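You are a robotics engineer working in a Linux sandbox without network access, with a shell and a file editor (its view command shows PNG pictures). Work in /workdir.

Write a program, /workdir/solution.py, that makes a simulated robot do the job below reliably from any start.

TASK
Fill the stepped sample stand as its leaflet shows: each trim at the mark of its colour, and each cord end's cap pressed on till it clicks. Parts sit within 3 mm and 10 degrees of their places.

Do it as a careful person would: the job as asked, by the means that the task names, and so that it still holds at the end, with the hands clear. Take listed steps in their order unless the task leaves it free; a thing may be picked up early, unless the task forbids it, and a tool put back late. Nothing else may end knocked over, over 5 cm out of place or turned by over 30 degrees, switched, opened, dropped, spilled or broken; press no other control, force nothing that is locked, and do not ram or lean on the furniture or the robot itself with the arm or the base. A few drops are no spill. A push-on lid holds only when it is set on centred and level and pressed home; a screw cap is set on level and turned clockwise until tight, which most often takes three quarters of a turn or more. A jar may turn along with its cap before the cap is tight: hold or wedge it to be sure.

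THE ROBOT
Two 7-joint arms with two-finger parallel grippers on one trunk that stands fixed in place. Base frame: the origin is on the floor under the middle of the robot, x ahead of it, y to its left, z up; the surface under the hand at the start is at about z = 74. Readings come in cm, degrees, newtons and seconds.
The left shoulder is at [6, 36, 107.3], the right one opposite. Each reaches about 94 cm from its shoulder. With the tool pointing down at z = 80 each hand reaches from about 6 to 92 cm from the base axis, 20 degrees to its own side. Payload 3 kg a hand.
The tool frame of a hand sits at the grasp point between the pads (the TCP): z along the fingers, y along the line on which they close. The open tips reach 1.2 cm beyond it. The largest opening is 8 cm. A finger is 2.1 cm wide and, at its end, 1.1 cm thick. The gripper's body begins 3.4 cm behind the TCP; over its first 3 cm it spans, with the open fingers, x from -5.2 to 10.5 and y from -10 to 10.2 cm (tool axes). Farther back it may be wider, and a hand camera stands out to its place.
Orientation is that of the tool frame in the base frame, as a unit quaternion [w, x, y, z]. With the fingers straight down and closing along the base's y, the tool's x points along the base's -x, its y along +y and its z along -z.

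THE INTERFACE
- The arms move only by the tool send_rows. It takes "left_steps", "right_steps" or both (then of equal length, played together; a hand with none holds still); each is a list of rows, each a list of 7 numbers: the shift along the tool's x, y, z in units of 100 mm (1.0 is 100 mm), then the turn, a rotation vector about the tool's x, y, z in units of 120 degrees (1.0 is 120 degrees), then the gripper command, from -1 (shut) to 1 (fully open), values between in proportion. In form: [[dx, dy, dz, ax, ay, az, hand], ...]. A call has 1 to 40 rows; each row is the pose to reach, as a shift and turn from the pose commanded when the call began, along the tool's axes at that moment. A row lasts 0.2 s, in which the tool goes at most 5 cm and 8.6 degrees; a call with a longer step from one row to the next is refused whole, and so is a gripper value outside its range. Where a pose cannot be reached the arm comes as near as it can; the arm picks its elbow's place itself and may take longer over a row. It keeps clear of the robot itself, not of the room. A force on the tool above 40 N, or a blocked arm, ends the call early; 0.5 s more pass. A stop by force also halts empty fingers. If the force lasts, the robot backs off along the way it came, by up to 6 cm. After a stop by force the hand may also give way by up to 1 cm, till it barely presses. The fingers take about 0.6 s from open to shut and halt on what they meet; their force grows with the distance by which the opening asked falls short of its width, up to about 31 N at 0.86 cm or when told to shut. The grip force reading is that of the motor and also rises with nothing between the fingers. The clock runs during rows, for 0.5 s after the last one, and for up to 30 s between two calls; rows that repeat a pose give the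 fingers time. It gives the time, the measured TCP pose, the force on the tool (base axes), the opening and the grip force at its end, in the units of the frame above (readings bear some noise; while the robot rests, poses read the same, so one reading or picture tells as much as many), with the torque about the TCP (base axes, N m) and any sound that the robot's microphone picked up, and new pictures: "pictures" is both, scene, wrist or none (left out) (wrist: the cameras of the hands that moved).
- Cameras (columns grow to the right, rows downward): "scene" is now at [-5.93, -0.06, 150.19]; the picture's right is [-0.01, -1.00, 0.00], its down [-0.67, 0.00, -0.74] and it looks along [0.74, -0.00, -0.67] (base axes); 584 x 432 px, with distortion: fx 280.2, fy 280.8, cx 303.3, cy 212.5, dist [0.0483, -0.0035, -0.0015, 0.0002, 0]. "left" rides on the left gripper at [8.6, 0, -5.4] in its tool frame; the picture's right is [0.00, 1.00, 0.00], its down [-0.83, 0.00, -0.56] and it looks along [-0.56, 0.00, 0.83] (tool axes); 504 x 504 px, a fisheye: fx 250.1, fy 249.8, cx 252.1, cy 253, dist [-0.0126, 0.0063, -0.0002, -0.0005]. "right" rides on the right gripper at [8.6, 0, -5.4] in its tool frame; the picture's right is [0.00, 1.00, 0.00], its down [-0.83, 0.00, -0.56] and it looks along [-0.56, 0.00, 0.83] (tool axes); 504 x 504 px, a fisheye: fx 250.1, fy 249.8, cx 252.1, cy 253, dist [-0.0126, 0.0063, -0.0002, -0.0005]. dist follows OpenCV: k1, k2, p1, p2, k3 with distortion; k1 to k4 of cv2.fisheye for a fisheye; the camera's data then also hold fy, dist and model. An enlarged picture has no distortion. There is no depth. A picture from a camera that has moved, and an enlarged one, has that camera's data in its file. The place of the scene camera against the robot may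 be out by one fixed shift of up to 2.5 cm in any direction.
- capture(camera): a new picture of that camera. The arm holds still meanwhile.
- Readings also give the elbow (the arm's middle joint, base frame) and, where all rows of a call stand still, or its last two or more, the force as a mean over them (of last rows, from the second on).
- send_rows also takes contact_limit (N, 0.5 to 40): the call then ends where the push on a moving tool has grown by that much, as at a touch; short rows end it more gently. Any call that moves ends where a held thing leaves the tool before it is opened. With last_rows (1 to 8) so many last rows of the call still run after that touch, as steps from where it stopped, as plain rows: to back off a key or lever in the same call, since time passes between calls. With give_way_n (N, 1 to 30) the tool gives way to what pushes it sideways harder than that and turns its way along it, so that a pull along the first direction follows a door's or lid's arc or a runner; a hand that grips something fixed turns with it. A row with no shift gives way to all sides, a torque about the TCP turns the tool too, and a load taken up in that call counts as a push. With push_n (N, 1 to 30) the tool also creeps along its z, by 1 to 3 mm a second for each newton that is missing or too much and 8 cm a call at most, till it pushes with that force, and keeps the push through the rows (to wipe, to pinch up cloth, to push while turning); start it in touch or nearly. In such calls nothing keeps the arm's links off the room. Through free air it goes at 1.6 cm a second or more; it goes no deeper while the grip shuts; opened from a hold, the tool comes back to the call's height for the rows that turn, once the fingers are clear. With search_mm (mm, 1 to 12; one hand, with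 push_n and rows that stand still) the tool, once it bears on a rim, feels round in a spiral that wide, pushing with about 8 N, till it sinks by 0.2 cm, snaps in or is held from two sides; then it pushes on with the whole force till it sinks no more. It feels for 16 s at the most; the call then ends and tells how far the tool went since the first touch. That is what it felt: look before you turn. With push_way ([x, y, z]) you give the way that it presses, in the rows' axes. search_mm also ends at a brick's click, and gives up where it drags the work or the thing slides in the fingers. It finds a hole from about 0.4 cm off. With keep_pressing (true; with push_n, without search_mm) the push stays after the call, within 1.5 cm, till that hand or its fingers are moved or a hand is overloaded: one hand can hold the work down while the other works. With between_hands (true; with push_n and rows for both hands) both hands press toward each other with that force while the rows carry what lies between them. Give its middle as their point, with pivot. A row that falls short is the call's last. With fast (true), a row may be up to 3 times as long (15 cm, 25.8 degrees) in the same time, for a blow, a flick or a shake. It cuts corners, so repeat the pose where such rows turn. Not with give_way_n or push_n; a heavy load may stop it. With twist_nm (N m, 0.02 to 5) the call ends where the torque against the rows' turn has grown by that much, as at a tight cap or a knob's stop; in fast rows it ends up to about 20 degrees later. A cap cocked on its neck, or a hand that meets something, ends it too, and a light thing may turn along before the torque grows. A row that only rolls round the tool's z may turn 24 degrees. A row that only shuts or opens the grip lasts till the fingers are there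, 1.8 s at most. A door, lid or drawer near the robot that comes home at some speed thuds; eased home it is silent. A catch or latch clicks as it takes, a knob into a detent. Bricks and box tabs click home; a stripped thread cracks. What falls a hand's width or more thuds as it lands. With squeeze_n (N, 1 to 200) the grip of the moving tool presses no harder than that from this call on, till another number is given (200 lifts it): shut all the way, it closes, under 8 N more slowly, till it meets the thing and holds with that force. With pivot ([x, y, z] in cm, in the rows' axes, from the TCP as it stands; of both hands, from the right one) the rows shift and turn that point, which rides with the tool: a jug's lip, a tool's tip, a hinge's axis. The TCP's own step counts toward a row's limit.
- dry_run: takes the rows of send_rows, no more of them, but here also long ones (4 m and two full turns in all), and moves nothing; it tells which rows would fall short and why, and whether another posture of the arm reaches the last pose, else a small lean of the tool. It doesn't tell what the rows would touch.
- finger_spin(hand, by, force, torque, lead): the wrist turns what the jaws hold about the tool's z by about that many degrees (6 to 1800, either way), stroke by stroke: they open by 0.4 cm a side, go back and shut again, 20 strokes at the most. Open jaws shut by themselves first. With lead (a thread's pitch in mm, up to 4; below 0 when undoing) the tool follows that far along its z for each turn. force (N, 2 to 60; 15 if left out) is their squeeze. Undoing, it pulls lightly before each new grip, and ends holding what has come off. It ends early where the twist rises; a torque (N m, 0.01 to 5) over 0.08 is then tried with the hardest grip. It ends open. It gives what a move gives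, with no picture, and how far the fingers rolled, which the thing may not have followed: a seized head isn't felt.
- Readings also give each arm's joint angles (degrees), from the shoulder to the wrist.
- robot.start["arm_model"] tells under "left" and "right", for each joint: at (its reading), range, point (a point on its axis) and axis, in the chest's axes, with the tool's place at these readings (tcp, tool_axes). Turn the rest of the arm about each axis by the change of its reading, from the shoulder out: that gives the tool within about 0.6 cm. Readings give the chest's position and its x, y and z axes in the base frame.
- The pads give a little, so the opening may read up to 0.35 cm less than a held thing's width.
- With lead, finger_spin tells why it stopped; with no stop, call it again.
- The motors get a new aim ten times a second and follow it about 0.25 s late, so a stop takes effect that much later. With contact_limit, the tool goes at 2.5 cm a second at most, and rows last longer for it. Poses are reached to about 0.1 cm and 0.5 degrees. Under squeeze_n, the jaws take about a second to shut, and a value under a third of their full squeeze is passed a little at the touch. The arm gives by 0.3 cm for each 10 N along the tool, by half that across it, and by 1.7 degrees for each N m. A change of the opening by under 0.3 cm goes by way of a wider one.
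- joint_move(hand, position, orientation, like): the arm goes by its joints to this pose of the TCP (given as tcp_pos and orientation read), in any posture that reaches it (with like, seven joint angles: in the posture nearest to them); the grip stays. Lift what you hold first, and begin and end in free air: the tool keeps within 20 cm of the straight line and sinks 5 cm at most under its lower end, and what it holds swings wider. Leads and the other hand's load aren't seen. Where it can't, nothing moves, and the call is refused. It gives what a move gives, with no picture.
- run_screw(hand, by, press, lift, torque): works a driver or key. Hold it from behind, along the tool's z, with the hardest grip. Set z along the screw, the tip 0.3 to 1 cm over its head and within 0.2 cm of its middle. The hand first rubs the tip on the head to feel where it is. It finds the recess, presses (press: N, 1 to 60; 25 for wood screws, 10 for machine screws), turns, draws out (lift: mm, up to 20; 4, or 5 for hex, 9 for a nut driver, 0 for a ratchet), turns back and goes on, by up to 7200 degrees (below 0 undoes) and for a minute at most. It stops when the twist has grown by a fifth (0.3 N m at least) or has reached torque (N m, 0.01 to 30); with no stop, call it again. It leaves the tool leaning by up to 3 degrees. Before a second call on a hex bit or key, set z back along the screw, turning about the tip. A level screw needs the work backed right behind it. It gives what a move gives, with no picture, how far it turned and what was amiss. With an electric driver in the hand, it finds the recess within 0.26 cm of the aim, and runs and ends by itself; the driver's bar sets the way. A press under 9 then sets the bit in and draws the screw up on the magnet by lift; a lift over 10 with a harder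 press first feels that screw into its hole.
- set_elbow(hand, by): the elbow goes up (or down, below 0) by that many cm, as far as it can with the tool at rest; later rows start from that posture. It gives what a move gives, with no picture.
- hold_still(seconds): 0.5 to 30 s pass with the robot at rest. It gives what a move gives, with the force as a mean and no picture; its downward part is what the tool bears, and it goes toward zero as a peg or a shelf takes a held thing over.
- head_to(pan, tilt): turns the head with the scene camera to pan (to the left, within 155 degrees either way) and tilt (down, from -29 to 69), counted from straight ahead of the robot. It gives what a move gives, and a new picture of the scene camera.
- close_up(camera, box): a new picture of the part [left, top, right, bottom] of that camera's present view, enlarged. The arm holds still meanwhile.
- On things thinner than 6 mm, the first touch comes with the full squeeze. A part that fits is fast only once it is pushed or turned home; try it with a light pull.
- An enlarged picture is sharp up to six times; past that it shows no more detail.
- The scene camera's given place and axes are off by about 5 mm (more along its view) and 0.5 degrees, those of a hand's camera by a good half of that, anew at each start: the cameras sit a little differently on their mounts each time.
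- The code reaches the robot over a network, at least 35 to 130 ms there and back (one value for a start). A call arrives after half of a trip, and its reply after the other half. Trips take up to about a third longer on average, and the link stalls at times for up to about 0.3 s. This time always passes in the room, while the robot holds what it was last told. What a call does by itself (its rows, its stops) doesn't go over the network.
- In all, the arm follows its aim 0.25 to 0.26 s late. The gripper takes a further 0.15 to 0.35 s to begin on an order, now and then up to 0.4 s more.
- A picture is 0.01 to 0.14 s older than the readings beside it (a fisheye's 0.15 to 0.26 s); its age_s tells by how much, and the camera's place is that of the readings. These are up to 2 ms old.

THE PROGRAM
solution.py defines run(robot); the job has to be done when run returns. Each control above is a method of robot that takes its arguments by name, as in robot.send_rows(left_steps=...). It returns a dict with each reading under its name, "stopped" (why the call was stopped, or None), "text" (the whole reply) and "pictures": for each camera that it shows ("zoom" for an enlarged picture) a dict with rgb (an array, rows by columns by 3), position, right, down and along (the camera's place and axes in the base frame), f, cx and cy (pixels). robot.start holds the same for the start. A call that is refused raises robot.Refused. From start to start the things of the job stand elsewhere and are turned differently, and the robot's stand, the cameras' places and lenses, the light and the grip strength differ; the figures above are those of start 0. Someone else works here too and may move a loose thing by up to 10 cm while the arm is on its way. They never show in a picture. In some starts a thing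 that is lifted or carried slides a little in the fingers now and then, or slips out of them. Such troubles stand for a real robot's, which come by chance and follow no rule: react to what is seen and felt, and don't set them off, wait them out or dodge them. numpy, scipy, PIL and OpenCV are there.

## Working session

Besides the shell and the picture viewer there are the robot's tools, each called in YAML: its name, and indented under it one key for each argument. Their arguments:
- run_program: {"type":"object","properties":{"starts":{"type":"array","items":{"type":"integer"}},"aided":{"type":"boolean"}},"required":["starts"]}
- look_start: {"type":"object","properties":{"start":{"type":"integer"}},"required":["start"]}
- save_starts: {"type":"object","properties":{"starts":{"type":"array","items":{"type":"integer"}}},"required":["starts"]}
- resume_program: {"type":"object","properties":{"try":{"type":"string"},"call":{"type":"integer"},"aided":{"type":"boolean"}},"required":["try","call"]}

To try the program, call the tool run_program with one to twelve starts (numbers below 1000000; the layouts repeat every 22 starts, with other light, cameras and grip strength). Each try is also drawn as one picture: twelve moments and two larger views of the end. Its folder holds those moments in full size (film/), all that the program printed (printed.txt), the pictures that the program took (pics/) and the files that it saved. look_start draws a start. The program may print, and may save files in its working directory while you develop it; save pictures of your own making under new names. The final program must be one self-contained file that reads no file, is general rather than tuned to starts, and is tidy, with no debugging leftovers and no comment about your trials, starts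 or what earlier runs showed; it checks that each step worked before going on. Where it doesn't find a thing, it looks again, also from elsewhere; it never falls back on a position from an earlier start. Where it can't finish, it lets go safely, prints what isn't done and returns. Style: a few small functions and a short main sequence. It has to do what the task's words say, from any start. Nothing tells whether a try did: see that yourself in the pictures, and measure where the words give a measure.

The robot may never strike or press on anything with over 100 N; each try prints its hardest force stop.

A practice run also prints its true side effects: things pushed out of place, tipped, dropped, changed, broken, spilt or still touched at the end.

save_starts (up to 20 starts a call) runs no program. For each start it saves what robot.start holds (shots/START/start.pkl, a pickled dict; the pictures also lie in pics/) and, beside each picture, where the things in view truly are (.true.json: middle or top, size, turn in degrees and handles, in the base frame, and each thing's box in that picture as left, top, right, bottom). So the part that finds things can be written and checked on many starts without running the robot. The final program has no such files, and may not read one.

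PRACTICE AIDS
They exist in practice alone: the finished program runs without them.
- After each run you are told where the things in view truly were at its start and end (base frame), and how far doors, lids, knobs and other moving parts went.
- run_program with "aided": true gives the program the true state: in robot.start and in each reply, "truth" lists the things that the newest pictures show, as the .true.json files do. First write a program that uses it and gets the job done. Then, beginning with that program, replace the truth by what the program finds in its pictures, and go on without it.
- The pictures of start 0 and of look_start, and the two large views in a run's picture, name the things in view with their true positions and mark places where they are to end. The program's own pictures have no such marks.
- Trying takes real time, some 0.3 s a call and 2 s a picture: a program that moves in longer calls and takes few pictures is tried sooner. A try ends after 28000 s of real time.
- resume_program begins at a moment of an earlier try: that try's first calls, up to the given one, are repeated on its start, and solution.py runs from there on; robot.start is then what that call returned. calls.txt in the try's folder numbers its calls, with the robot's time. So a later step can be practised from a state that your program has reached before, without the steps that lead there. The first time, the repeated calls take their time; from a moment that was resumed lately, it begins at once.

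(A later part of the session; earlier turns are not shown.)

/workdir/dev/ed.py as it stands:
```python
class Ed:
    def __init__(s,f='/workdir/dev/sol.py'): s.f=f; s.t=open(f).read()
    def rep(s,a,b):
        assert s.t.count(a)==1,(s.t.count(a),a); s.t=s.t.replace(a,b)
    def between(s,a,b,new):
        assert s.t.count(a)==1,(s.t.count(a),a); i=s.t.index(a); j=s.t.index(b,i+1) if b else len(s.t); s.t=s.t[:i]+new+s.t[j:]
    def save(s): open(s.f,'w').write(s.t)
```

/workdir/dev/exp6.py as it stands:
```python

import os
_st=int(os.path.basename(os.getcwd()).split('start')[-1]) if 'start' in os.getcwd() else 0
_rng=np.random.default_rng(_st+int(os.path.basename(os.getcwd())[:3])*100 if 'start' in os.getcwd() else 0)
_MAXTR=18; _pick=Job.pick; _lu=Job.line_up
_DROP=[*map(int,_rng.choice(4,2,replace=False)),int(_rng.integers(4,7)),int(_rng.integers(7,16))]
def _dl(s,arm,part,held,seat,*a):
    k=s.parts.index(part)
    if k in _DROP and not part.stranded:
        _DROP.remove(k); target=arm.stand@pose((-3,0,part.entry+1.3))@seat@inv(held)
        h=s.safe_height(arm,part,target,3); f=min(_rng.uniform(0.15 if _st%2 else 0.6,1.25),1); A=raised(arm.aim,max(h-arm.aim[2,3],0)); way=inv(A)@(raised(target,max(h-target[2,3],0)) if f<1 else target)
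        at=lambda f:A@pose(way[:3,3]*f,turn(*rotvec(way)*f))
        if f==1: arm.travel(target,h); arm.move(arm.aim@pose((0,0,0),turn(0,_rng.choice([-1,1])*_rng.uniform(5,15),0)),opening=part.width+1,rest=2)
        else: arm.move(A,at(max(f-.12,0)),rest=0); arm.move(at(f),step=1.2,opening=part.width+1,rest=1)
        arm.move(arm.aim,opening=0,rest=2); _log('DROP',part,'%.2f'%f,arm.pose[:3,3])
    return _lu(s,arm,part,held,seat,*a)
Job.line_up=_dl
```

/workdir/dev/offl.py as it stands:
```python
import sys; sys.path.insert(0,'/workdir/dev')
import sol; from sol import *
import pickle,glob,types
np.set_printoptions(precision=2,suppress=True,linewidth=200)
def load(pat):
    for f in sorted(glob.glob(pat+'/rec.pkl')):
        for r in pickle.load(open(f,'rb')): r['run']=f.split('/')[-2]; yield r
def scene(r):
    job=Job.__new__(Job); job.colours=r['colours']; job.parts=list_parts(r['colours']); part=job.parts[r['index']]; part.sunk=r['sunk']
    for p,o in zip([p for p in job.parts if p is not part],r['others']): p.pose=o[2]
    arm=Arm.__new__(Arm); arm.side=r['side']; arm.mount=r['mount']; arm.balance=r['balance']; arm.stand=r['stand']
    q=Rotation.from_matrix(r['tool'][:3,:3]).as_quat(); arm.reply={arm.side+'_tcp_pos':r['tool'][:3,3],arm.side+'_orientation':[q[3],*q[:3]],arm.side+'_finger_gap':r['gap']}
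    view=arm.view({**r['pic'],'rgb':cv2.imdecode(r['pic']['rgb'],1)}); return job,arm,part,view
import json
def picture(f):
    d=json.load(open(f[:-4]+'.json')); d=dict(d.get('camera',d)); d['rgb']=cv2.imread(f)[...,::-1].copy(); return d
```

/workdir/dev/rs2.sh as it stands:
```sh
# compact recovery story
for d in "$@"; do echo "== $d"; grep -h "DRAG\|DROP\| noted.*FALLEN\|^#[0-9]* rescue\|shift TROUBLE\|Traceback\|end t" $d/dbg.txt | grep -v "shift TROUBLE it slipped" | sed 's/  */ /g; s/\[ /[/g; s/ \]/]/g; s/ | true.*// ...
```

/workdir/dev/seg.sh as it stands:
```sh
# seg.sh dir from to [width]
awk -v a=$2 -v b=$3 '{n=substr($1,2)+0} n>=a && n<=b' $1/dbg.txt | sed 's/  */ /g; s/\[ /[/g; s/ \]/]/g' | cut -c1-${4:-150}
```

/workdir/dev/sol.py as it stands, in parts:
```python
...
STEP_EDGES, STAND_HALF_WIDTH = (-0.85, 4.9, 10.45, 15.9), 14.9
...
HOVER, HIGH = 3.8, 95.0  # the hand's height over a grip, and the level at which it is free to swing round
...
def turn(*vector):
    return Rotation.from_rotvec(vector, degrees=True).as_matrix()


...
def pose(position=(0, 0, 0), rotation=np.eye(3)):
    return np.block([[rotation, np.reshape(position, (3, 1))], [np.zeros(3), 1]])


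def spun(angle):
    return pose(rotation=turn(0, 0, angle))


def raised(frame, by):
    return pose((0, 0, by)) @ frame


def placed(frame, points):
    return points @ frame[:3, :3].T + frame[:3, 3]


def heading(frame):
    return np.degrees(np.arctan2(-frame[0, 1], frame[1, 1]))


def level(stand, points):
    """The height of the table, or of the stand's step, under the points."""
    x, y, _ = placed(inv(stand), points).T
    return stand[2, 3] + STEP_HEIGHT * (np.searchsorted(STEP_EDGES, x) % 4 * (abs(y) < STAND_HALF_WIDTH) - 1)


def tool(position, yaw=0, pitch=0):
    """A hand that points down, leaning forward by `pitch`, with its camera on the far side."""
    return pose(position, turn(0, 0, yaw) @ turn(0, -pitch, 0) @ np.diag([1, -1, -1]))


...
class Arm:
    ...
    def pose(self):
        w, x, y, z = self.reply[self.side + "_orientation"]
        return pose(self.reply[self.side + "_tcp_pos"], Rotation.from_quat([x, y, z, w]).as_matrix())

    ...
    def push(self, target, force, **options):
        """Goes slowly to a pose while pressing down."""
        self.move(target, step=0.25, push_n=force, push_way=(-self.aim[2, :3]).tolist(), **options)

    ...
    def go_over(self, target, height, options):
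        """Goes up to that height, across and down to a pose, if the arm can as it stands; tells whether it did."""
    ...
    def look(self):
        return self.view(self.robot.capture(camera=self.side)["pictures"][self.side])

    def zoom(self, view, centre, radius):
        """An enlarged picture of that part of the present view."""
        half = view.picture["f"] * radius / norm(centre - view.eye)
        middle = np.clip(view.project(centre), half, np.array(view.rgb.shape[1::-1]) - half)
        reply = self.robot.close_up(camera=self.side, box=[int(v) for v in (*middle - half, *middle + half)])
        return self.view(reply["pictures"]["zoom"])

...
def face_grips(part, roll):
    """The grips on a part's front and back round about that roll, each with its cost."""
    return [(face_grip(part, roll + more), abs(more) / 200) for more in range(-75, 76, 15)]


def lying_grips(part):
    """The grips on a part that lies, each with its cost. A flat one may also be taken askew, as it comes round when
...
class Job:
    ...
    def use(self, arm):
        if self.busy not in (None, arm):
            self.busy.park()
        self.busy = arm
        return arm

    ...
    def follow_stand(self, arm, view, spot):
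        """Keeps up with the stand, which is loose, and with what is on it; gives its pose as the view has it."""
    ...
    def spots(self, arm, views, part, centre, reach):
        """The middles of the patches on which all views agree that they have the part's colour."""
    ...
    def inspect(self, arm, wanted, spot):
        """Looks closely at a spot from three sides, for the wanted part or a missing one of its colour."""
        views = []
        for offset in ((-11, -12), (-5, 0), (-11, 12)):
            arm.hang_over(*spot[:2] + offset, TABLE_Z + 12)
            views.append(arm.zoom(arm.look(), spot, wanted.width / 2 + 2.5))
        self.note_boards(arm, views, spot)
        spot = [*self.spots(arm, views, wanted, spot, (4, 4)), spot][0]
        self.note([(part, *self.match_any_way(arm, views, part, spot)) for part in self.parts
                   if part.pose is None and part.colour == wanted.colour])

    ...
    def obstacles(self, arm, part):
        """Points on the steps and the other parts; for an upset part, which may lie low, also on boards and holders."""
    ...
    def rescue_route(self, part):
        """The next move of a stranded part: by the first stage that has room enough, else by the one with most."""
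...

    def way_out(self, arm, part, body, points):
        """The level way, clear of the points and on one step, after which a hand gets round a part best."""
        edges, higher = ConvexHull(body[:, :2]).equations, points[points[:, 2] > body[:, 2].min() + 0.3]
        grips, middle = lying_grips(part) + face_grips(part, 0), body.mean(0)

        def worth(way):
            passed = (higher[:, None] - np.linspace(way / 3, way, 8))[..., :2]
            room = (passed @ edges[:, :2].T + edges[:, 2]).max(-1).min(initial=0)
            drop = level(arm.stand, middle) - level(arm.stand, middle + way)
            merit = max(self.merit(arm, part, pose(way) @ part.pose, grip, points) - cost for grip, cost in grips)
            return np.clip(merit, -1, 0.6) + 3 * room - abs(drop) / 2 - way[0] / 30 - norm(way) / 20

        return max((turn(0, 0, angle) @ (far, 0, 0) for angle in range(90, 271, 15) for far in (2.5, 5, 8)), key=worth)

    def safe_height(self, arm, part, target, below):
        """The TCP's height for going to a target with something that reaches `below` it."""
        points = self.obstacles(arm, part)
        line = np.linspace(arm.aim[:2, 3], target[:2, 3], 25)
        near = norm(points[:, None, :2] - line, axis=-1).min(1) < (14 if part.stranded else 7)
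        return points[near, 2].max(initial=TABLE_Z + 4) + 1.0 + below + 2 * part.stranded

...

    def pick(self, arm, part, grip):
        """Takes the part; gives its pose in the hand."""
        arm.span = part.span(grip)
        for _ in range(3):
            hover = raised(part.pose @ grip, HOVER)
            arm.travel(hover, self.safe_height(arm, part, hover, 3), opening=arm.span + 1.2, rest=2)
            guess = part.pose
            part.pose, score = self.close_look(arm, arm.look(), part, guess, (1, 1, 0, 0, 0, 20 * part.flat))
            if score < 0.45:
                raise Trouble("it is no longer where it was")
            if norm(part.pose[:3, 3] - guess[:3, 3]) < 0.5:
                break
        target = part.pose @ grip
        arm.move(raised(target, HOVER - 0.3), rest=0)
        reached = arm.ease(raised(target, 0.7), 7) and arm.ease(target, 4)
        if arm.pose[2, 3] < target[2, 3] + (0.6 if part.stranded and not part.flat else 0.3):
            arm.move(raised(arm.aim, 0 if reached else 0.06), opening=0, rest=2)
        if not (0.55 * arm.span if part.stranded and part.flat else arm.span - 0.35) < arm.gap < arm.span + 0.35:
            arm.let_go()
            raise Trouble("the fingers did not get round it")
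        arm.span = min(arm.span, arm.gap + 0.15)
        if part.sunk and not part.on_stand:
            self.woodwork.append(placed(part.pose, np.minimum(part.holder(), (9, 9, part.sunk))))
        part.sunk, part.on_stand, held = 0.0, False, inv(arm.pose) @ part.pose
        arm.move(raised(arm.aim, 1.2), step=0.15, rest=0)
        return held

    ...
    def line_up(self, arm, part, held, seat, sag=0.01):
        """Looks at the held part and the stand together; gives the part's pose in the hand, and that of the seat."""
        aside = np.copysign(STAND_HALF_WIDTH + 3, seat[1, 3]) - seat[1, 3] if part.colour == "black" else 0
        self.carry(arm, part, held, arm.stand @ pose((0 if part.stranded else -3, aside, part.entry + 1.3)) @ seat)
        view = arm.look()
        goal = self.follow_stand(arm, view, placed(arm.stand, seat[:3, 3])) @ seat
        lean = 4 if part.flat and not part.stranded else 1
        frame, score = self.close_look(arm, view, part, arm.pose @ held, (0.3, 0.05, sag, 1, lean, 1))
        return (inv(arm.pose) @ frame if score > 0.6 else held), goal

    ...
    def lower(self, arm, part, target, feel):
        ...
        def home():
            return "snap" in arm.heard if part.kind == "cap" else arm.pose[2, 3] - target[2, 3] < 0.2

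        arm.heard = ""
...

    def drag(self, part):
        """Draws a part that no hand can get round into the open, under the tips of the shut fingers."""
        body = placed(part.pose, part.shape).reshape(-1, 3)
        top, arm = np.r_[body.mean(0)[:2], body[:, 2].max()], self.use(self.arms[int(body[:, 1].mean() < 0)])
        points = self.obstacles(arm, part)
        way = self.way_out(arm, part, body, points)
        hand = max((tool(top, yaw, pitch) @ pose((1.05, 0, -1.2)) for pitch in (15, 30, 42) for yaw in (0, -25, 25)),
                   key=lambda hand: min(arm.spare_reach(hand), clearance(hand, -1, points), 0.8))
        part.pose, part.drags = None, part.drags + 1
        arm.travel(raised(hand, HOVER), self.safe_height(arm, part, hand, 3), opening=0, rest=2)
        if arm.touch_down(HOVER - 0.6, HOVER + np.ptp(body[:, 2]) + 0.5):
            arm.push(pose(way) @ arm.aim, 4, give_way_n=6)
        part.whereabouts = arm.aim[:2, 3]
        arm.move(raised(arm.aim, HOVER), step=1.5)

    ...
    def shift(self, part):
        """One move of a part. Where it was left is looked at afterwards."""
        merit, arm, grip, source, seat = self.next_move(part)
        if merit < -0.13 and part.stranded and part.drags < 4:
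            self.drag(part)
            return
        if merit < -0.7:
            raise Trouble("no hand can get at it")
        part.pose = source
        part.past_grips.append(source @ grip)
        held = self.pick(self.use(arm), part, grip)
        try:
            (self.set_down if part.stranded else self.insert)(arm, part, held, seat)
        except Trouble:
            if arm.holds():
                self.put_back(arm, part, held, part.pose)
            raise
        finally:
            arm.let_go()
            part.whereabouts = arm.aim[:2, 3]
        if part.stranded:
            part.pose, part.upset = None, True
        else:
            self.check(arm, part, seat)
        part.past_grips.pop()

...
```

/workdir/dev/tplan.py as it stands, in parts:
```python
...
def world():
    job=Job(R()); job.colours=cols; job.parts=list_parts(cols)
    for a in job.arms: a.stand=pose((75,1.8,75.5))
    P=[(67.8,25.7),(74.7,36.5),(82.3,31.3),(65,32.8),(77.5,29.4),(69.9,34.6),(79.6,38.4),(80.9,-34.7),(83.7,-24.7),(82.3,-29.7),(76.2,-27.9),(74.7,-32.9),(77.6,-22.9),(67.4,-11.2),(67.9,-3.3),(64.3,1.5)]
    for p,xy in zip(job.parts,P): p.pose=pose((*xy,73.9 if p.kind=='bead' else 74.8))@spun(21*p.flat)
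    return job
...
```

```bash
cd /workdir/dev && cp sol.py sol_v8.py && python3 - <<'E'
from ed import Ed
e=Ed()
e.rep('''            return "snap" in arm.heard if part.kind == "cap" else arm.pose[2, 3] - target[2, 3] < 0.2
''','''            miss = arm.pose[:3, 3] - target[:3, 3]
            return "snap" in arm.heard if part.kind == "cap" else miss[2] < 0.2 and norm(miss[:2]) < 0.4
''')
e.rep('''        aside = np.copysign(STAND_HALF_WIDTH + 3, seat[1, 3]) - seat[1, 3] if part.colour == "black" else 0
''','''        aside = arm.sign * (STAND_HALF_WIDTH + 3) - seat[1, 3] if part.colour == "black" else 0
''')
e.rep('''            views.append(arm.zoom(arm.look(), spot, wanted.width / 2 + 2.5))
''','''            view = arm.look()
            if abs(spot[1] - arm.stand[1, 3]) < STAND_HALF_WIDTH + 3:
                self.follow_stand(arm, view, spot)
            views.append(arm.zoom(view, spot, wanted.width / 2 + 2.5))
''')
e.between('''    def way_out(self, arm, part, body, points):''','''    def safe_height(''','''    def way_out(self, part):
        """The level way, clear of other things and on one step, after which a hand gets round a part best:
        (merit, arm, way)."""
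        body, grips = placed(part.pose, part.shape).reshape(-1, 3), lying_grips(part) + face_grips(part, 0)
        middle, edges = body.mean(0), ConvexHull(body[:, :2]).equations
        arm = self.arms[int(middle[1] < 0)]
        points = self.obstacles(arm, part)

        def outside(spots):
            return (spots[..., :2] @ edges[:, :2].T + edges[:, 2]).max(-1)

        higher = points[points[:, 2] > np.where(outside(points) < 0, body[:, 2].max(), body[:, 2].min() + 0.3)]

        def worth(way):
            room = outside(higher[:, None] - np.linspace(way * 0.4 / norm(way), way, 20)).min(initial=0)
            drop = level(arm.stand, middle) - level(arm.stand, middle + way)
            merit = max(self.merit(arm, part, pose(way) @ part.pose, grip, points) - cost for grip, cost in grips)
            return np.clip(merit, -1, 0.6) + 3 * room - abs(drop) / 2 - way[0] / 30 - norm(way) / 20

        ways = [turn(0, 0, angle) @ (far, 0, 0) for angle in range(90, 271, 15) for far in (2.5, 5, 8)]
        return max(((worth(way), arm, way) for way in ways), key=merit_of)

''')
e.between('''    def drag(self, part):''','''        hand = max((tool(top''','''    def drag(self, arm, part, way):
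        """Draws a part that no hand can get round into the open, under the tips of the shut fingers."""
        body, points = placed(part.pose, part.shape).reshape(-1, 3), self.obstacles(arm, part)
        top = np.r_[body.mean(0)[:2], body[:, 2].max()]
''')
e.rep('''            arm.push(pose(way) @ arm.aim, 4, give_way_n=6)''','''            arm.push(pose(way) @ arm.aim, 3, give_way_n=4)''')
e.rep('''        if merit < -0.13 and part.stranded and part.drags < 4:
            self.drag(part)
            return
''','''        if merit < -0.13 and part.stranded and part.drags < 4:
            worth, helper, way = self.way_out(part)
            if worth > merit:
                return self.drag(self.use(helper), part, way)
''')
e.rep('''    def pick(self, arm, part, grip):
        """Takes the part; gives its pose in the hand."""''','''    def pick(self, arm, part, grip, play):
        """Takes the part, with the fingers opened by that much more than it needs; gives its pose in the hand."""''')
e.rep('''opening=arm.span + 1.2, rest=2)''','''opening=arm.span + play, rest=2)''')
e.rep('''        held = self.pick(self.use(arm), part, grip)''','''        held = self.pick(self.use(arm), part, grip, 0.8 if merit <= 0 and part.stranded else 1.2)''')
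e.save()
E
sed -i "s/^_wrap(Job,'way_out'.*/_wrap(Job,'way_out',lambda s,r,p:_log('WAYOUT',p,'%.2f'%r[0],r[1].side,'from',placed(p.pose,p.middle),'way',r[2],'t',_T[0])); _wrap(Job,'drag',lambda s,r,arm,p,w:_log('DRAG',p,'ended',p.whereabouts))/" dbg.py
sed -i 's/"DRAG\\|/"WAYOUT\\|DRAG\\|/' rs2.sh
cat > tdrag.py <<'E'
from tplan import *
def case(k,xy,z,az,tilt=90,done=()):
    job=world(); p=job.parts[k]
    for d in done: q=job.parts[d]; q.pose=job.arms[0].stand@q.home; q.done=True
    F=pose((*xy,0),turn(0,0,az)@turn(0,tilt,0))@pose(-p.middle); p.pose=raised(F,z-placed(F,p.shape)[...,2].min()); p.stranded=p.upset=True
    m0=job.rescue_route(p)[0]; t=time.time()
    w,arm,way=job.way_out(p); dt=time.time()-t
    p.pose=pose(way)@p.pose
    print(p,xy,az,'merit %.2f'%m0,'worth %.2f'%w,'way',way.round(1),'-> %.2f'%job.rescue_route(p)[0],'%.1fs'%dt)
case(1,(82.93,7.08),77.1,-80,done=[0])
case(4,(77.0,1.85),75.5,178,done=[0,1,2,3])
case(4,(77.0,1.85),75.5,100,done=[0,1,2,3])
case(2,(73.05,6.8),73.9,163,done=[0,1])
case(1,(83.7,19.5),73.9,-18,done=[0])
case(8,(89.9,-19.9),73.9,29,done=range(7))
case(13,(79.0,-3),75.5,29,done=range(13))
case(10,(81.2,5),77.1,29,done=range(10))
case(1,(88.5,2.8),78.7,-80,done=[0])
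print('pins')
case(6,(77.78,-6.1),75.5,180,done=range(6))
case(3,(77.22,-6.5),75.5,-177,done=range(3))
print('033 s4')
case(1,(85.07,8.26),77.6,180,60,done=[0])
case(2,(90.28,-0.8),78.7,0,80,done=[0,1])
E
python3 tdrag.py
```

```text
red D-ring (82.93, 7.08) -80 merit -0.45 worth -0.04 way [-2.4 -0.6  0. ] -> -0.02 5.1s
orange slider (77.0, 1.85) 178 merit -0.23 worth 0.19 way [-2.2 -1.3  0. ] -> 0.33 6.2s
orange slider (77.0, 1.85) 100 merit -0.38 worth 0.55 way [-2.2 -1.3  0. ] -> 0.79 8.5s
blue D-ring (73.05, 6.8) 163 merit -0.37 worth 0.56 way [-2.5  0.   0. ] -> 0.61 8.4s
red D-ring (83.7, 19.5) -18 merit 0.26 worth 0.56 way [-2.4  0.6  0. ] -> 0.69 6.9s
blue bell (89.9, -19.9) 29 merit 0.62 worth 0.56 way [-2.5  0.   0. ] -> 0.89 1.6s
green bead (79.0, -3) 29 merit -0.23 worth 0.51 way [-4.8  1.3  0. ] -> 0.24 3.3s
red cap (81.2, 5) 29 merit 0.28 worth 0.39 way [-1.3 -4.8  0. ] -> 0.67 4.2s
red D-ring (88.5, 2.8) -80 merit -0.60 worth -1.49 way [-7.7  2.1  0. ] -> 0.88 2.5s
pins
yellow slider (77.78, -6.1) 180 merit -0.22 worth -3.26 way [-0. -5.  0.] -> 0.48 7.8s
green D-ring (77.22, -6.5) -177 merit -0.22 worth -3.55 way [-1.3 -4.8  0. ] -> 0.62 6.0s
033 s4
red D-ring (85.07, 8.26) 180 merit -8.29 worth 0.02 way [-4.8  1.3  0. ] -> 0.54 1.2s
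blue D-ring (90.28, -0.8) 0 merit -0.60 worth -2.06 way [-0.  -2.5  0. ] -> -0.40 2.2s
```

```bash
cd /workdir/dev && python3 - <<'E'
from ed import Ed
e=Ed()
e.rep('''            if worth > merit:
''','''            if worth > merit or merit < -0.7:
''')
e.save()
E
cd /workdir && sh dev/seg.sh runs/033_start7 0 2000 330 | grep -B8 -m1 "out of reach" | cut -c1-330; cat dev/sol.py dev/dbg.py dev/exp6.py > solution.py; python3 -c "import solution"
```

```text
#677 UNWIND left [75.02 -2.89 81.4] -84 -> [72.03 -2.91 95.04] [42 47 -18 67 16 65 119]
#681 look blue cap sc 0.95 d [-0.02 -0.02 -0.02] [-0. -0. -0.] at [74.95 -1.85 76.12] gap 3.43
#683 guard True [-0.09 -0.02 -0.05]
#684 guard True [0.02 0.01 0.02]
#685 grip 2.0 [75.01 -2.87 77.64] F [-0.2 -0.4 0.7] [37 67 -14 58 20 51 116]
#686 no go left [75.05 -2.84 78.85] [85.7 -4.23 82.28] turn 95 [37 65 -14 59 20 51 116] 
#688 UNWIND left [85.7 -4.23 82.28] -0 -> [71.95 -2.73 95.04] [43 45 -19 72 18 59 117]
#689 no go left [71.95 -2.73 95.04] [85.7 -4.23 82.28] turn 95 [43 45 -19 72 18 59 117] 
#689 set_down TROUBLE out of reach
```

```bash
cd /workdir/dev && python3 - <<'E'
from ed import Ed
e=Ed()
e.between('''        with suppress(self.robot.Refused):
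            self.reply = self.robot.joint_move(''','''    def go_over(''','''        for x, y in ((min(target[0, 3], 72), target[1, 3]), (62, 20 * self.sign)):
            with suppress(self.robot.Refused):
                self.reply = self.robot.joint_move(
                    hand=self.side, position=[float(x), float(y), HIGH], like=[0, 35, 0, 110, 0, 25, min(roll, 115)],
                    orientation=np.roll(Rotation.from_matrix(steeper).as_quat(), 1).tolist())
                self.aim = self.pose
                return

''')
e.rep('''        roll = (44 + self.sign * heading(target @ spun(180))) % 360 - 209
''','''        roll = float(44 + self.sign * heading(target @ spun(180))) % 360 - 209
''')
e.save()
E
cd /workdir; cat dev/sol.py dev/dbg.py dev/exp6.py > solution.py; python3 -c "import solution"
```

```text
(no output)
```

run_program:
  starts: [2,3,8,9,16,17]

```text
start 2: the program ran to its end; ended at 1129 s after 781 calls; force stops 0; side effects: none; picture: runs/034_start2/film.png
truly, at the start (base frame, cm): d-ring middle [60.3, 24.5, 76.2], turned -87.0 degrees; d-ring middle [70.3, 32.6, 76.3], turned -87.0 degrees; d-ring middle [75.8, 25.3, 76.4], turned -87.0 degrees; d-ring middle [59.9, 32.1, 76.6], turned -87.0 degrees; strap slider middle [70.6, 25.0, 76.3], turned -87.0 degrees; strap slider middle [65.1, 32.4, 76.3], turned -87.0 degrees; strap slider middle [75.5, 32.9, 76.3], turned -87.0 degrees; cord end bell middle [71.2, -30.5, 76.2], turned -108.0 degrees; cord end bell middle [74.4, -20.6, 76.2], turned -108.0 degrees; cord end bell middle [72.8, -25.6, 76.2], turned -108.0 degrees; cord bead middle [62.2, -4.5, 75.1], turned -110.0 degrees; cord bead middle [65.4, 14.0, 75.1], turned -68.0 degrees; cord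 bead middle [65.0, 7.1, 75.1], turned -126.0 degrees; cord end cap middle [66.7, -23.6, 75.8], turned -108.0 degrees; cord end cap middle [65.1, -28.6, 75.8], turned -108.0 degrees; cord end cap middle [68.3, -18.7, 75.8], turned -108.0 degrees
truly, at the end (base frame, cm): d-ring middle [88.7, 6.4, 80.2], turned -90.0 degrees; d-ring middle [88.7, -0.6, 80.3], turned -90.0 degrees; d-ring middle [88.7, -8.2, 80.5], turned -90.0 degrees; strap slider middle [83.2, 10.8, 78.6], turned -90.0 degrees; strap slider middle [83.2, 2.4, 78.6], turned -90.0 degrees; strap slider middle [83.2, -6.7, 78.6], turned -90.0 degrees; cord end bell middle [77.3, 13.9, 76.9], turned -101.0 degrees; cord end bell middle [77.3, 9.1, 76.9], turned -41.0 degrees; cord end bell middle [77.3, 4.3, 76.9], turned -138.0 degrees; cord bead middle [77.3, -0.8, 76.7], turned -94.0 degrees; cord bead middle [77.3, -5.7, 76.7], turned -53.0 degrees; cord bead middle [77.3, -10.4, 76.7], turned -88.0 degrees; cord end cap middle [77.3, 13.9, 78.6], turned -110.0 degrees; cord end cap middle [77.3, 9.1, 78.6], turned -111.0 degrees; cord end cap middle [77.3, 4.3, 78.6], turned -107.0 degrees; trim board middle [67.8, 28.7, 74.8], turned -87.0 degrees
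green D-ring: it slipped out
black D-ring: it slipped out
yellow slider: it slipped out
yellow bell: the fingers did not get round it
purple bead: it slipped out

start 3: the program ran to its end; ended at 1598 s after 1058 calls; force stops 0; side effects: none; picture: runs/034_start3/film.png
truly, at the start (base frame, cm): d-ring middle [69.3, 34.7, 76.2], turned -120.0 degrees; d-ring middle [82.1, 36.0, 76.3], turned -120.0 degrees; d-ring middle [82.7, 26.9, 76.4], turned -120.0 degrees; d-ring middle [73.1, 41.3, 76.6], turned -120.0 degrees; strap slider middle [78.2, 29.5, 76.3], turned -120.0 degrees; strap slider middle [77.6, 38.7, 76.3], turned -120.0 degrees; strap slider middle [86.6, 33.4, 76.3], turned -120.0 degrees; cord end bell middle [82.2, -36.1, 76.2], turned -113.0 degrees; cord end bell middle [86.3, -26.5, 76.2], turned -113.0 degrees; cord end bell middle [84.3, -31.3, 76.2], turned -113.0 degrees; cord bead middle [65.4, -5.3, 75.1], turned -78.0 degrees; cord bead middle [67.3, 15.7, 75.1], turned -115.0 degrees; cord bead middle [66.1, -0.7, 75.1], turned -65.0 degrees; cord end cap middle [78.4, -28.8, 75.8], turned -113.0 degrees; cord end cap middle [76.3, -33.6, 75.8], turned -113.0 degrees; cord end cap middle [80.4, -24.0, 75.8], turned -113.0 degrees
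truly, at the end (base frame, cm): d-ring middle [88.7, 12.8, 80.1], turned -90.0 degrees; d-ring middle [88.7, 6.4, 80.2], turned -90.0 degrees; d-ring middle [88.7, -0.6, 80.3], turned -90.0 degrees; d-ring middle [88.7, -8.3, 80.5], turned -90.0 degrees; strap slider middle [83.2, 10.8, 78.6], turned -90.0 degrees; strap slider middle [83.2, 2.4, 78.6], turned -89.0 degrees; strap slider middle [83.2, -6.7, 78.6], turned -90.0 degrees; cord end bell middle [77.3, 14.0, 76.9], turned -97.0 degrees; cord end bell middle [87.0, -14.7, 75.0], turned -80.0 degrees; cord end bell middle [77.3, 4.4, 76.9], turned -114.0 degrees; cord bead middle [77.3, -0.8, 76.7], turned -86.0 degrees; cord bead middle [77.3, -5.6, 76.7], turned -93.0 degrees; cord bead middle [77.3, -10.5, 76.7], turned -70.0 degrees; cord end cap middle [77.3, 14.0, 78.6], turned -109.0 degrees; cord end cap middle [76.3, -33.6, 75.8], turned -113.0 degrees; cord end cap middle [77.3, 4.4, 78.6], turned -116.0 degrees
green D-ring: it slipped out
red D-ring: it slipped out
yellow slider: it slipped out
blue bell: it slipped out
blue bell: no hand can get at it
blue bell: no hand can get at it
blue bell: no hand can get at it
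blue bell: no hand can get at it
blue bell: no hand can get at it
blue bell: no hand can get at it
blue bell: no hand can get at it
blue bell: no hand can get at it
blue bell: no hand can get at it
blue bell: no hand can get at it
Not in place: blue bell, blue cap

start 8: the program ran to its end; ended at 1326 s after 892 calls; force stops 0; side effects: none; picture: runs/034_start8/film.png
truly, at the start (base frame, cm): d-ring middle [69.0, 25.3, 76.2], turned -80.0 degrees; d-ring middle [77.9, 34.6, 76.3], turned -80.0 degrees; d-ring middle [84.4, 28.1, 76.4], turned -80.0 degrees; d-ring middle [67.7, 32.8, 76.6], turned -80.0 degrees; strap slider middle [79.3, 27.2, 76.3], turned -80.0 degrees; strap slider middle [72.8, 33.7, 76.3], turned -80.0 degrees; strap slider middle [83.0, 35.6, 76.3], turned -80.0 degrees; cord end bell middle [85.7, -30.6, 76.2], turned -62.0 degrees; cord end bell middle [80.8, -21.5, 76.2], turned -62.0 degrees; cord end bell middle [83.3, -26.0, 76.2], turned -62.0 degrees; cord bead middle [63.0, -0.6, 75.1], turned -62.0 degrees; cord bead middle [71.3, 17.4, 75.1], turned -96.0 degrees; cord bead middle [69.7, -2.1, 75.1], turned -89.0 degrees; cord end cap middle [77.6, -29.0, 75.8], turned -62.0 degrees; cord end cap middle [80.0, -33.6, 75.8], turned -62.0 degrees; cord end cap middle [75.2, -24.5, 75.8], turned -62.0 degrees
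truly, at the end (base frame, cm): d-ring middle [88.8, 12.7, 80.1], turned -90.0 degrees; d-ring middle [88.8, 6.4, 80.2], turned -90.0 degrees; d-ring middle [88.8, -0.6, 80.3], turned -90.0 degrees; d-ring middle [88.8, -8.3, 80.5], turned -90.0 degrees; strap slider middle [83.3, 10.8, 78.6], turned -91.0 degrees; strap slider middle [83.3, 2.4, 78.6], turned -90.0 degrees; strap slider middle [83.3, -6.6, 78.6], turned -90.0 degrees; cord end bell middle [77.4, 14.0, 76.9], turned -32.0 degrees; cord end bell middle [77.4, 9.3, 76.9], turned -63.0 degrees; cord end bell middle [77.4, 4.4, 76.9], turned -93.0 degrees; cord bead middle [77.4, -0.7, 76.7], turned -47.0 degrees; cord bead middle [77.4, -5.6, 76.7], turned 117.0 degrees; cord bead middle [77.3, -10.4, 76.7], turned -100.0 degrees; cord end cap middle [77.4, 14.0, 78.6], turned -55.0 degrees; cord end cap middle [77.4, 9.3, 78.6], turned -47.0 degrees; cord end cap middle [77.4, 4.4, 78.6], turned -63.0 degrees
green D-ring: it slipped out
red D-ring: it slipped out
purple slider: it slipped out
purple slider: it is no longer where it was
orange bead: it slipped out

start 9: the program ran to its end; ended at 1196 s after 803 calls; force stops 2, the hardest at 40 N; side effects: none; picture: runs/034_start9/film.png
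truly, at the start (base frame, cm): d-ring middle [60.5, 28.2, 76.2], turned -99.0 degrees; d-ring middle [71.9, 34.1, 76.3], turned -99.0 degrees; d-ring middle [75.9, 25.8, 76.4], turned -99.0 degrees; d-ring middle [61.7, 35.7, 76.6], turned -99.0 degrees; strap slider middle [70.7, 26.6, 76.3], turned -99.0 degrees; strap slider middle [66.8, 34.9, 76.3], turned -99.0 degrees; strap slider middle [77.1, 33.3, 76.3], turned -99.0 degrees; cord end bell middle [83.9, -31.6, 76.2], turned -118.0 degrees; cord end bell middle [88.8, -22.4, 76.2], turned -118.0 degrees; cord end bell middle [86.4, -27.0, 76.2], turned -118.0 degrees; cord bead middle [66.2, -10.1, 75.1], turned -57.0 degrees; cord bead middle [65.5, 7.6, 75.1], turned -129.0 degrees; cord bead middle [65.0, 0.1, 75.1], turned -76.0 degrees; cord end cap middle [80.7, -24.0, 75.8], turned -118.0 degrees; cord end cap middle [78.3, -28.6, 75.8], turned -118.0 degrees; cord end cap middle [83.2, -19.4, 75.8], turned -118.0 degrees
truly, at the end (base frame, cm): d-ring middle [88.7, 12.8, 80.1], turned -91.0 degrees; d-ring middle [88.7, 6.4, 80.2], turned -91.0 degrees; d-ring middle [88.7, -0.6, 80.3], turned -90.0 degrees; d-ring middle [88.6, -8.2, 80.5], turned -90.0 degrees; strap slider middle [83.2, 10.8, 78.6], turned -91.0 degrees; strap slider middle [83.2, 2.4, 78.6], turned -90.0 degrees; strap slider middle [83.1, -6.6, 78.6], turned -90.0 degrees; cord end bell middle [77.3, 14.1, 76.9], turned 43.0 degrees; cord end bell middle [77.3, 9.2, 76.9], turned -148.0 degrees; cord end bell middle [77.3, 4.5, 76.9], turned -119.0 degrees; cord bead middle [77.3, -0.8, 76.7], turned -43.0 degrees; cord bead middle [77.2, -5.5, 76.7], turned -109.0 degrees; cord bead middle [77.2, -10.4, 76.7], turned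 -77.0 degrees; cord end cap middle [77.3, 14.1, 78.6], turned -119.0 degrees; cord end cap middle [77.3, 9.2, 78.6], turned -118.0 degrees; cord end cap middle [77.3, 4.5, 78.6], turned -118.0 degrees
green D-ring: it slipped out
red D-ring: it slipped out
purple slider: it slipped out
red bell: it slipped out
orange bead: it is no longer where it was

start 16: the program ran to its end; ended at 1483 s after 954 calls; force stops 0; side effects: none; picture: runs/034_start16/film.png
truly, at the start (base frame, cm): d-ring middle [65.2, 25.0, 76.2], turned -91.0 degrees; d-ring middle [75.8, 32.4, 76.3], turned -91.0 degrees; d-ring middle [80.8, 24.6, 76.4], turned -91.0 degrees; d-ring middle [65.4, 32.6, 76.6], turned -91.0 degrees; strap slider middle [75.6, 24.8, 76.3], turned -91.0 degrees; strap slider middle [70.6, 32.5, 76.3], turned -91.0 degrees; strap slider middle [81.0, 32.2, 76.3], turned -91.0 degrees; cord end bell middle [72.6, -29.7, 76.2], turned -94.0 degrees; cord end bell middle [73.3, -19.4, 76.2], turned -94.0 degrees; cord end bell middle [73.0, -24.6, 76.2], turned -94.0 degrees; cord bead middle [68.4, -8.6, 75.1], turned -76.0 degrees; cord bead middle [66.2, 10.5, 75.1], turned -98.0 degrees; cord bead middle [65.8, 2.2, 75.1], turned -69.0 degrees; cord end cap middle [66.6, -24.1, 75.8], turned -94.0 degrees; cord end cap middle [66.2, -29.3, 75.8], turned -94.0 degrees; cord end cap middle [67.0, -18.9, 75.8], turned -94.0 degrees
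truly, at the end (base frame, cm): d-ring middle [88.0, 11.8, 80.1], turned -90.0 degrees; d-ring middle [88.1, 5.4, 80.2], turned -90.0 degrees; d-ring middle [88.1, -1.6, 80.3], turned -89.0 degrees; d-ring middle [88.1, -9.2, 80.5], turned 90.0 degrees; strap slider middle [82.6, 9.8, 78.6], turned -90.0 degrees; strap slider middle [82.6, 1.4, 78.6], turned -90.0 degrees; strap slider middle [82.6, -7.7, 78.6], turned -90.0 degrees; cord end bell middle [76.7, 13.0, 76.9], turned -86.0 degrees; cord end bell middle [76.7, 8.2, 76.9], turned -57.0 degrees; cord end bell middle [76.7, 3.4, 76.9], turned -72.0 degrees; cord bead middle [76.7, -1.8, 76.7], turned -114.0 degrees; cord bead middle [76.7, -6.6, 76.7], turned -106.0 degrees; cord bead middle [76.7, -11.5, 76.7], turned -71.0 degrees; cord end cap middle [76.7, 13.0, 78.6], turned -93.0 degrees; cord end cap middle [76.7, 8.2, 78.6], turned -91.0 degrees; cord end cap middle [76.7, 3.4, 78.6], turned -94.0 degrees
green D-ring: it slipped out
green D-ring: the fingers did not get round it
green D-ring: the fingers did not get round it
green D-ring: the fingers did not get round it
blue D-ring: it slipped out
yellow slider: it slipped out
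orange bead: it slipped out
orange bead: it is no longer where it was

start 17: the program ran to its end; ended at 969 s after 669 calls; force stops 0; side effects: none; picture: runs/034_start17/film.png
truly, at the start (base frame, cm): d-ring middle [64.8, 26.6, 76.2], turned -81.0 degrees; d-ring middle [73.8, 35.7, 76.3], turned -81.0 degrees; d-ring middle [80.2, 29.0, 76.4], turned -81.0 degrees; d-ring middle [63.6, 34.1, 76.6], turned -81.0 degrees; strap slider middle [75.0, 28.2, 76.3], turned -81.0 degrees; strap slider middle [68.7, 34.9, 76.3], turned -81.0 degrees; strap slider middle [79.0, 36.6, 76.3], turned -81.0 degrees; cord end bell middle [85.0, -30.7, 76.2], turned -81.0 degrees; cord end bell middle [83.3, -20.5, 76.2], turned -81.0 degrees; cord end bell middle [84.2, -25.6, 76.2], turned -81.0 degrees; cord bead middle [64.8, -2.9, 75.1], turned -119.0 degrees; cord bead middle [69.4, 8.7, 75.1], turned -102.0 degrees; cord bead middle [68.4, 3.7, 75.1], turned -103.0 degrees; cord end cap middle [77.9, -26.6, 75.8], turned -81.0 degrees; cord end cap middle [78.7, -31.8, 75.8], turned -81.0 degrees; cord end cap middle [77.0, -21.5, 75.8], turned -81.0 degrees
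truly, at the end (base frame, cm): d-ring middle [88.7, 12.8, 80.1], turned -90.0 degrees; d-ring middle [88.7, 6.4, 80.2], turned -91.0 degrees; d-ring middle [88.7, -0.6, 80.3], turned -90.0 degrees; d-ring middle [88.7, -8.2, 80.5], turned -90.0 degrees; strap slider middle [83.2, 10.8, 78.6], turned -90.0 degrees; strap slider middle [83.2, 2.3, 78.6], turned -90.0 degrees; strap slider middle [83.2, -6.6, 78.6], turned -90.0 degrees; cord end bell middle [77.3, 14.0, 76.9], turned -51.0 degrees; cord end bell middle [77.3, 9.2, 76.9], turned -66.0 degrees; cord end bell middle [77.3, 4.4, 76.9], turned -111.0 degrees; cord bead middle [77.3, -0.8, 76.7], turned -104.0 degrees; cord bead middle [77.3, -5.7, 76.7], turned -72.0 degrees; cord bead middle [77.3, -10.4, 76.7], turned -109.0 degrees; cord end cap middle [77.3, 14.0, 78.6], turned -74.0 degrees; cord end cap middle [77.3, 9.2, 78.6], turned -83.0 degrees; cord end cap middle [77.3, 4.4, 78.6], turned -81.0 degrees
green D-ring: it slipped out
black D-ring: it slipped out
orange slider: it slipped out
orange bead: it slipped out
```

```bash
cd /workdir; W=120 sh dev/rs2.sh runs/034_start3 | sed -n 1,22p; grep -n "force on the tool\|40 N\|F rose\|F exceed" runs/034_start9/dbg.txt | head; grep "stop " runs/034_start9/dbg.txt | grep -v "F limit\|snap" | cut -c1-200 | head
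```

```text
== runs/034_start3
#86 DROP green D-ring 0.72 [78.03 6.98 82.54]
#157 DROP red D-ring 1.00 [85.86 6.45 83.38]
#343 DROP yellow slider 0.43 [83.68 16.26 85.39]
#369 rescue yellow slider 0.06 left span 0.5 pitch 0 to [-7. 6. -1.6] up 1.0 0
#484 DROP blue bell 0.21 [84.07 -19.18 84.46]
#510 rescue blue bell -3.55 right span 2.2 pitch 125 to [-13. 0. -0.5] up 0.0 180
#510 WAYOUT blue bell 0.47 right from [87.14 -14.73 74.86] way [-4.33 -2.5 0.]
#515 DRAG blue bell ended [83.37 -17.21]
#533 rescue blue bell -3.56 right span 2.2 pitch 125 to [-13. 0. -0.5] up 0.0 180
#533 WAYOUT blue bell 0.47 right from [87.15 -14.73 74.85] way [-0. -2.5 0.]
#538 DRAG blue bell ended [87.76 -17.3]
#556 rescue blue bell -3.79 right span 2.2 pitch 125 to [-13. 0. -0.5] up 0.0 180
#556 WAYOUT blue bell 0.47 right from [87.14 -14.75 74.87] way [-0. -2.5 0.]
#561 DRAG blue bell ended [87.72 -17.25]
#579 rescue blue bell -3.55 right span 2.2 pitch 125 to [-13. 0. -0.5] up 0.0 180
#579 WAYOUT blue bell 0.49 right from [87.13 -14.73 74.86] way [-4.33 -2.5 0.]
#584 DRAG blue bell ended [83.41 -17.17]
#602 rescue blue bell -3.77 right span 2.2 pitch 134 to [-7. -12. 0.28] up -0.3 180
#602 !! no hand can get at it
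#634 rescue blue bell -3.66 right span 2.2 pitch 110 to [-7. -12. -0.5] up 0.0 180
#634 !! no hand can get at it
34:#70    stop left row 3 (left hand): F passed its limit at 40 N (the readings are from after the stop); cmd is now the measured one [] [89.15 12.7  81.05] F [0.3 0.4 1.1] gap 2.91
109:#210    stop left row 4 (left hand): F passed its limit at 40 N (the readings are from after the stop); cmd is now the measured one [] [83.5   2.4  79.46] F [ 0.3 -0.5  1.2] gap 4.1
#70    stop left row 3 (left hand): F passed its limit at 40 N (the readings are from after the stop); cmd is now the measured one [] [89.15 12.7  81.05] F [0.3 0.4 1.1] gap 2.91
#82    stop left row 6 (left hand): it sank and bears again, or is held from two sides; cmd is now the measured one [] [89.03 12.76 81.09] F [0.3 0.1 1.4] gap 2.91
#210    stop left row 4 (left hand): F passed its limit at 40 N (the readings are from after the stop); cmd is now the measured one [] [83.5   2.4  79.46] F [ 0.3 -0.5  1.2] gap 4.1
#272    stop left row 6 (left hand): it sank and bears again, or is held from two sides; cmd is now the measured one [] [82.88 -6.56 79.47] F [-1.7  1.3  2.7] gap 4.92
#423    stop left row 6 (left hand): it sank and bears again, or is held from two sides; cmd is now the measured one [] [83.46  2.43 79.82] F [-0.4 -0.3  1.1] gap 4.1
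```

```bash
cd /workdir && sh dev/seg.sh runs/034_start3 484 540 170 | grep -v "unnoted" | head -50; sh dev/seg.sh runs/034_start9 60 84 170
```

```text
#484 grip 0.03 [84.07 -19.18 84.46] F [0. 0.1 0.] [-4 54 17 83 -56 11 -134]
#484 DROP blue bell 0.21 [84.07 -19.18 84.46]
#486 shift TROUBLE it slipped out
#492 noted red cap 0.88 [78.46 -28.93 75.62] tilt 0 az 0 hd -0 sunk 0.0 
#492 noted blue cap 0.89 [76.36 -33.74 75.62] tilt 0 az 0 hd -0 sunk 0.0 
#492 noted yellow cap 0.80 [80.55 -24.14 75.62] tilt 0 az 0 hd -0 sunk 0.0 
#492 anyway 2 blue bell 0.87 [87.15 -14.7 74.95] tilt 81 az 28 hd 29 sunk 0.0
#495 stand [0.09 0.02 -0.03] -0.18 6
#499 stand [-0.03 0.03 -0.03] -0.12 8
#503 stand [-0.03 0.04 0.] -0.14 11
#504 anyway 3 blue bell 0.91 [87.14 -14.73 74.86] tilt 79 az 28 hd 34 sunk 0.0
#504 noted blue bell 0.91 [87.14 -14.73 74.86] tilt 79 az 28 hd 34 sunk 0.0 FALLEN
#504 survey blue bell [86 -27] 9 t 743.0
#510 noted green bead 0.92 [65.54 -5.42 74.92] tilt 0 az 0 hd -0 sunk 0.0 
#510 survey green bead [68 -12] 9 t 750.5
#510 rescue blue bell -3.55 right span 2.2 pitch 125 cam +1 from [85.97 -15.36 74.6] 32 to [-13. 0. -0.5] up 0.0 180 t 750.5
#510 WAYOUT blue bell 0.47 right from [87.14 -14.73 74.86] way [-4.33 -2.5 0.] t 750.5
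#512 grip 0.01 [87.72 -14.69 81.57] F [-0.4 -0.6 0.5] [4 75 24 42 -33 52 -153]
#513 stop right row 16 (right hand): F limit [] [87.75 -14.79 78.71] F [-0.3 -0.1 0.3] gap 0.01
#513 touch True [87.75 -14.79 78.71]
#514 guard True [-0.05 0.08 -2.05]
#514 pushed 3 [-0.05 0.08 -2.05] F [0. 0.8 2.]
#515 DRAG blue bell ended [83.37 -17.21]
#521 anyway 2 blue bell 0.88 [87.16 -14.72 74.97] tilt 83 az 30 hd 25 sunk 0.0
#524 stand [0.06 -0.06 -0.03] -0.13 5
#528 stand [-0.03 0.06 -0.03] -0.11 8
#532 stand [-0.02 -0.05 -0.01] -0.12 11
#533 anyway 3 blue bell 0.90 [87.15 -14.73 74.85] tilt 78 az 29 hd 29 sunk 0.0
#533 noted blue bell 0.90 [87.15 -14.73 74.85] tilt 78 az 29 hd 29 sunk 0.0 FALLEN
#533 survey blue bell [86 -27] 9 t 790.8
#533 rescue blue bell -3.56 right span 2.2 pitch 125 cam +1 from [85.99 -15.36 74.57] 33 to [-13. 0. -0.5] up 0.0 180 t 790.8
#533 WAYOUT blue bell 0.47 right from [87.15 -14.73 74.85] way [-0. -2.5 0.] t 790.8
#535 grip 0.0 [87.86 -14.82 81.34] F [-0.3 0.8 0.6] [6 76 22 39 -30 53 -155]
#536 stop right row 16 (right hand): F limit [] [87.77 -14.8 78.73] F [-0.1 0.6 -0.5] gap 0.0
#536 touch True [87.77 -14.8 78.73]
#537 guard True [-0.01 0. -0.28]
#537 pushed 3 [-0.01 0. -0.28] F [-0.9 1. 2.3]
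#538 DRAG blue bell ended [87.76 -17.3]
#60 grip 2.91 [60.84 28.02 77.33] F [-0.6 -0.1 -0.1] [-16 37 15 118 -125 3 -70]
#64 stand [-0.02 0.01 0.03] -0.03 7
#65 held black D-ring sc 0.85 d [-0.19 -0.05 0.] [0.1 0.4 0.1] at [85.53 19.64 80.81] gap 2.91
#67 guard True [-0.09 0.04 0.14]
#68 stop left row 15 (left hand): F limit [] [89.19 12.65 81.75] F [-0.1 0.1 0.5] gap 2.91
#69 guard True [0.05 0.03 -0.11]
#69 pushed 11 [0.05 0.03 -0.11] F [-5.3 3. 11.2]
#69 LOWER black D-ring False [0.03 -0. 0.38] F [-5.3 3. 11.2] [] [4 73 23 49 -44 35 -142]
#70 stop left row 3 (left hand): F passed its limit at 40 N (the readings are from after the stop); cmd is now the measured one [] [89.15 12.7 81.05] F [0.3 0.4 1.1] gap 
#73 stop left row 21 (left hand): F limit [] [87.04 12.72 81.05] F [0.6 0.4 -0.4] gap 2.91
#73 touch True [87.04 12.72 81.05]
#73 FOOT [0. -0. 0.18]
#76 stand [0.03 -0.02 0.05] 0.13 7
#77 held black D-ring sc 0.82 d [-0.04 -0.04 0.] [-0. 2.9 -0.1] at [85.66 19.61 80.73] gap 2.91
#79 guard True [-0.12 -0.04 -0.06]
#80 stop left row 13 (left hand): F limit [] [89.28 12.77 81.79] F [0.2 0.1 1.] gap 2.91
#81 guard True [0.03 -0.04 -0.03]
#81 pushed 11 [0.03 -0.04 -0.03] F [-0.8 1.7 11.2]
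#82 stop left row 6 (left hand): it sank and bears again, or is held from two sides; cmd is now the measured one [] [89.03 12.76 81.09] F [0.3 0.1 1.4] gap 2.91
#82 pushed 11 [-0.28 0.03 -0.67] F [0.3 0.1 1.4]
#82 LOWER black D-ring True [-0.1 0.02 -0.04] F [0.3 0.1 1.4] [': [-0.28, 0.03, -0.66]'] [4 71 19 54 -47 30 -137]
```

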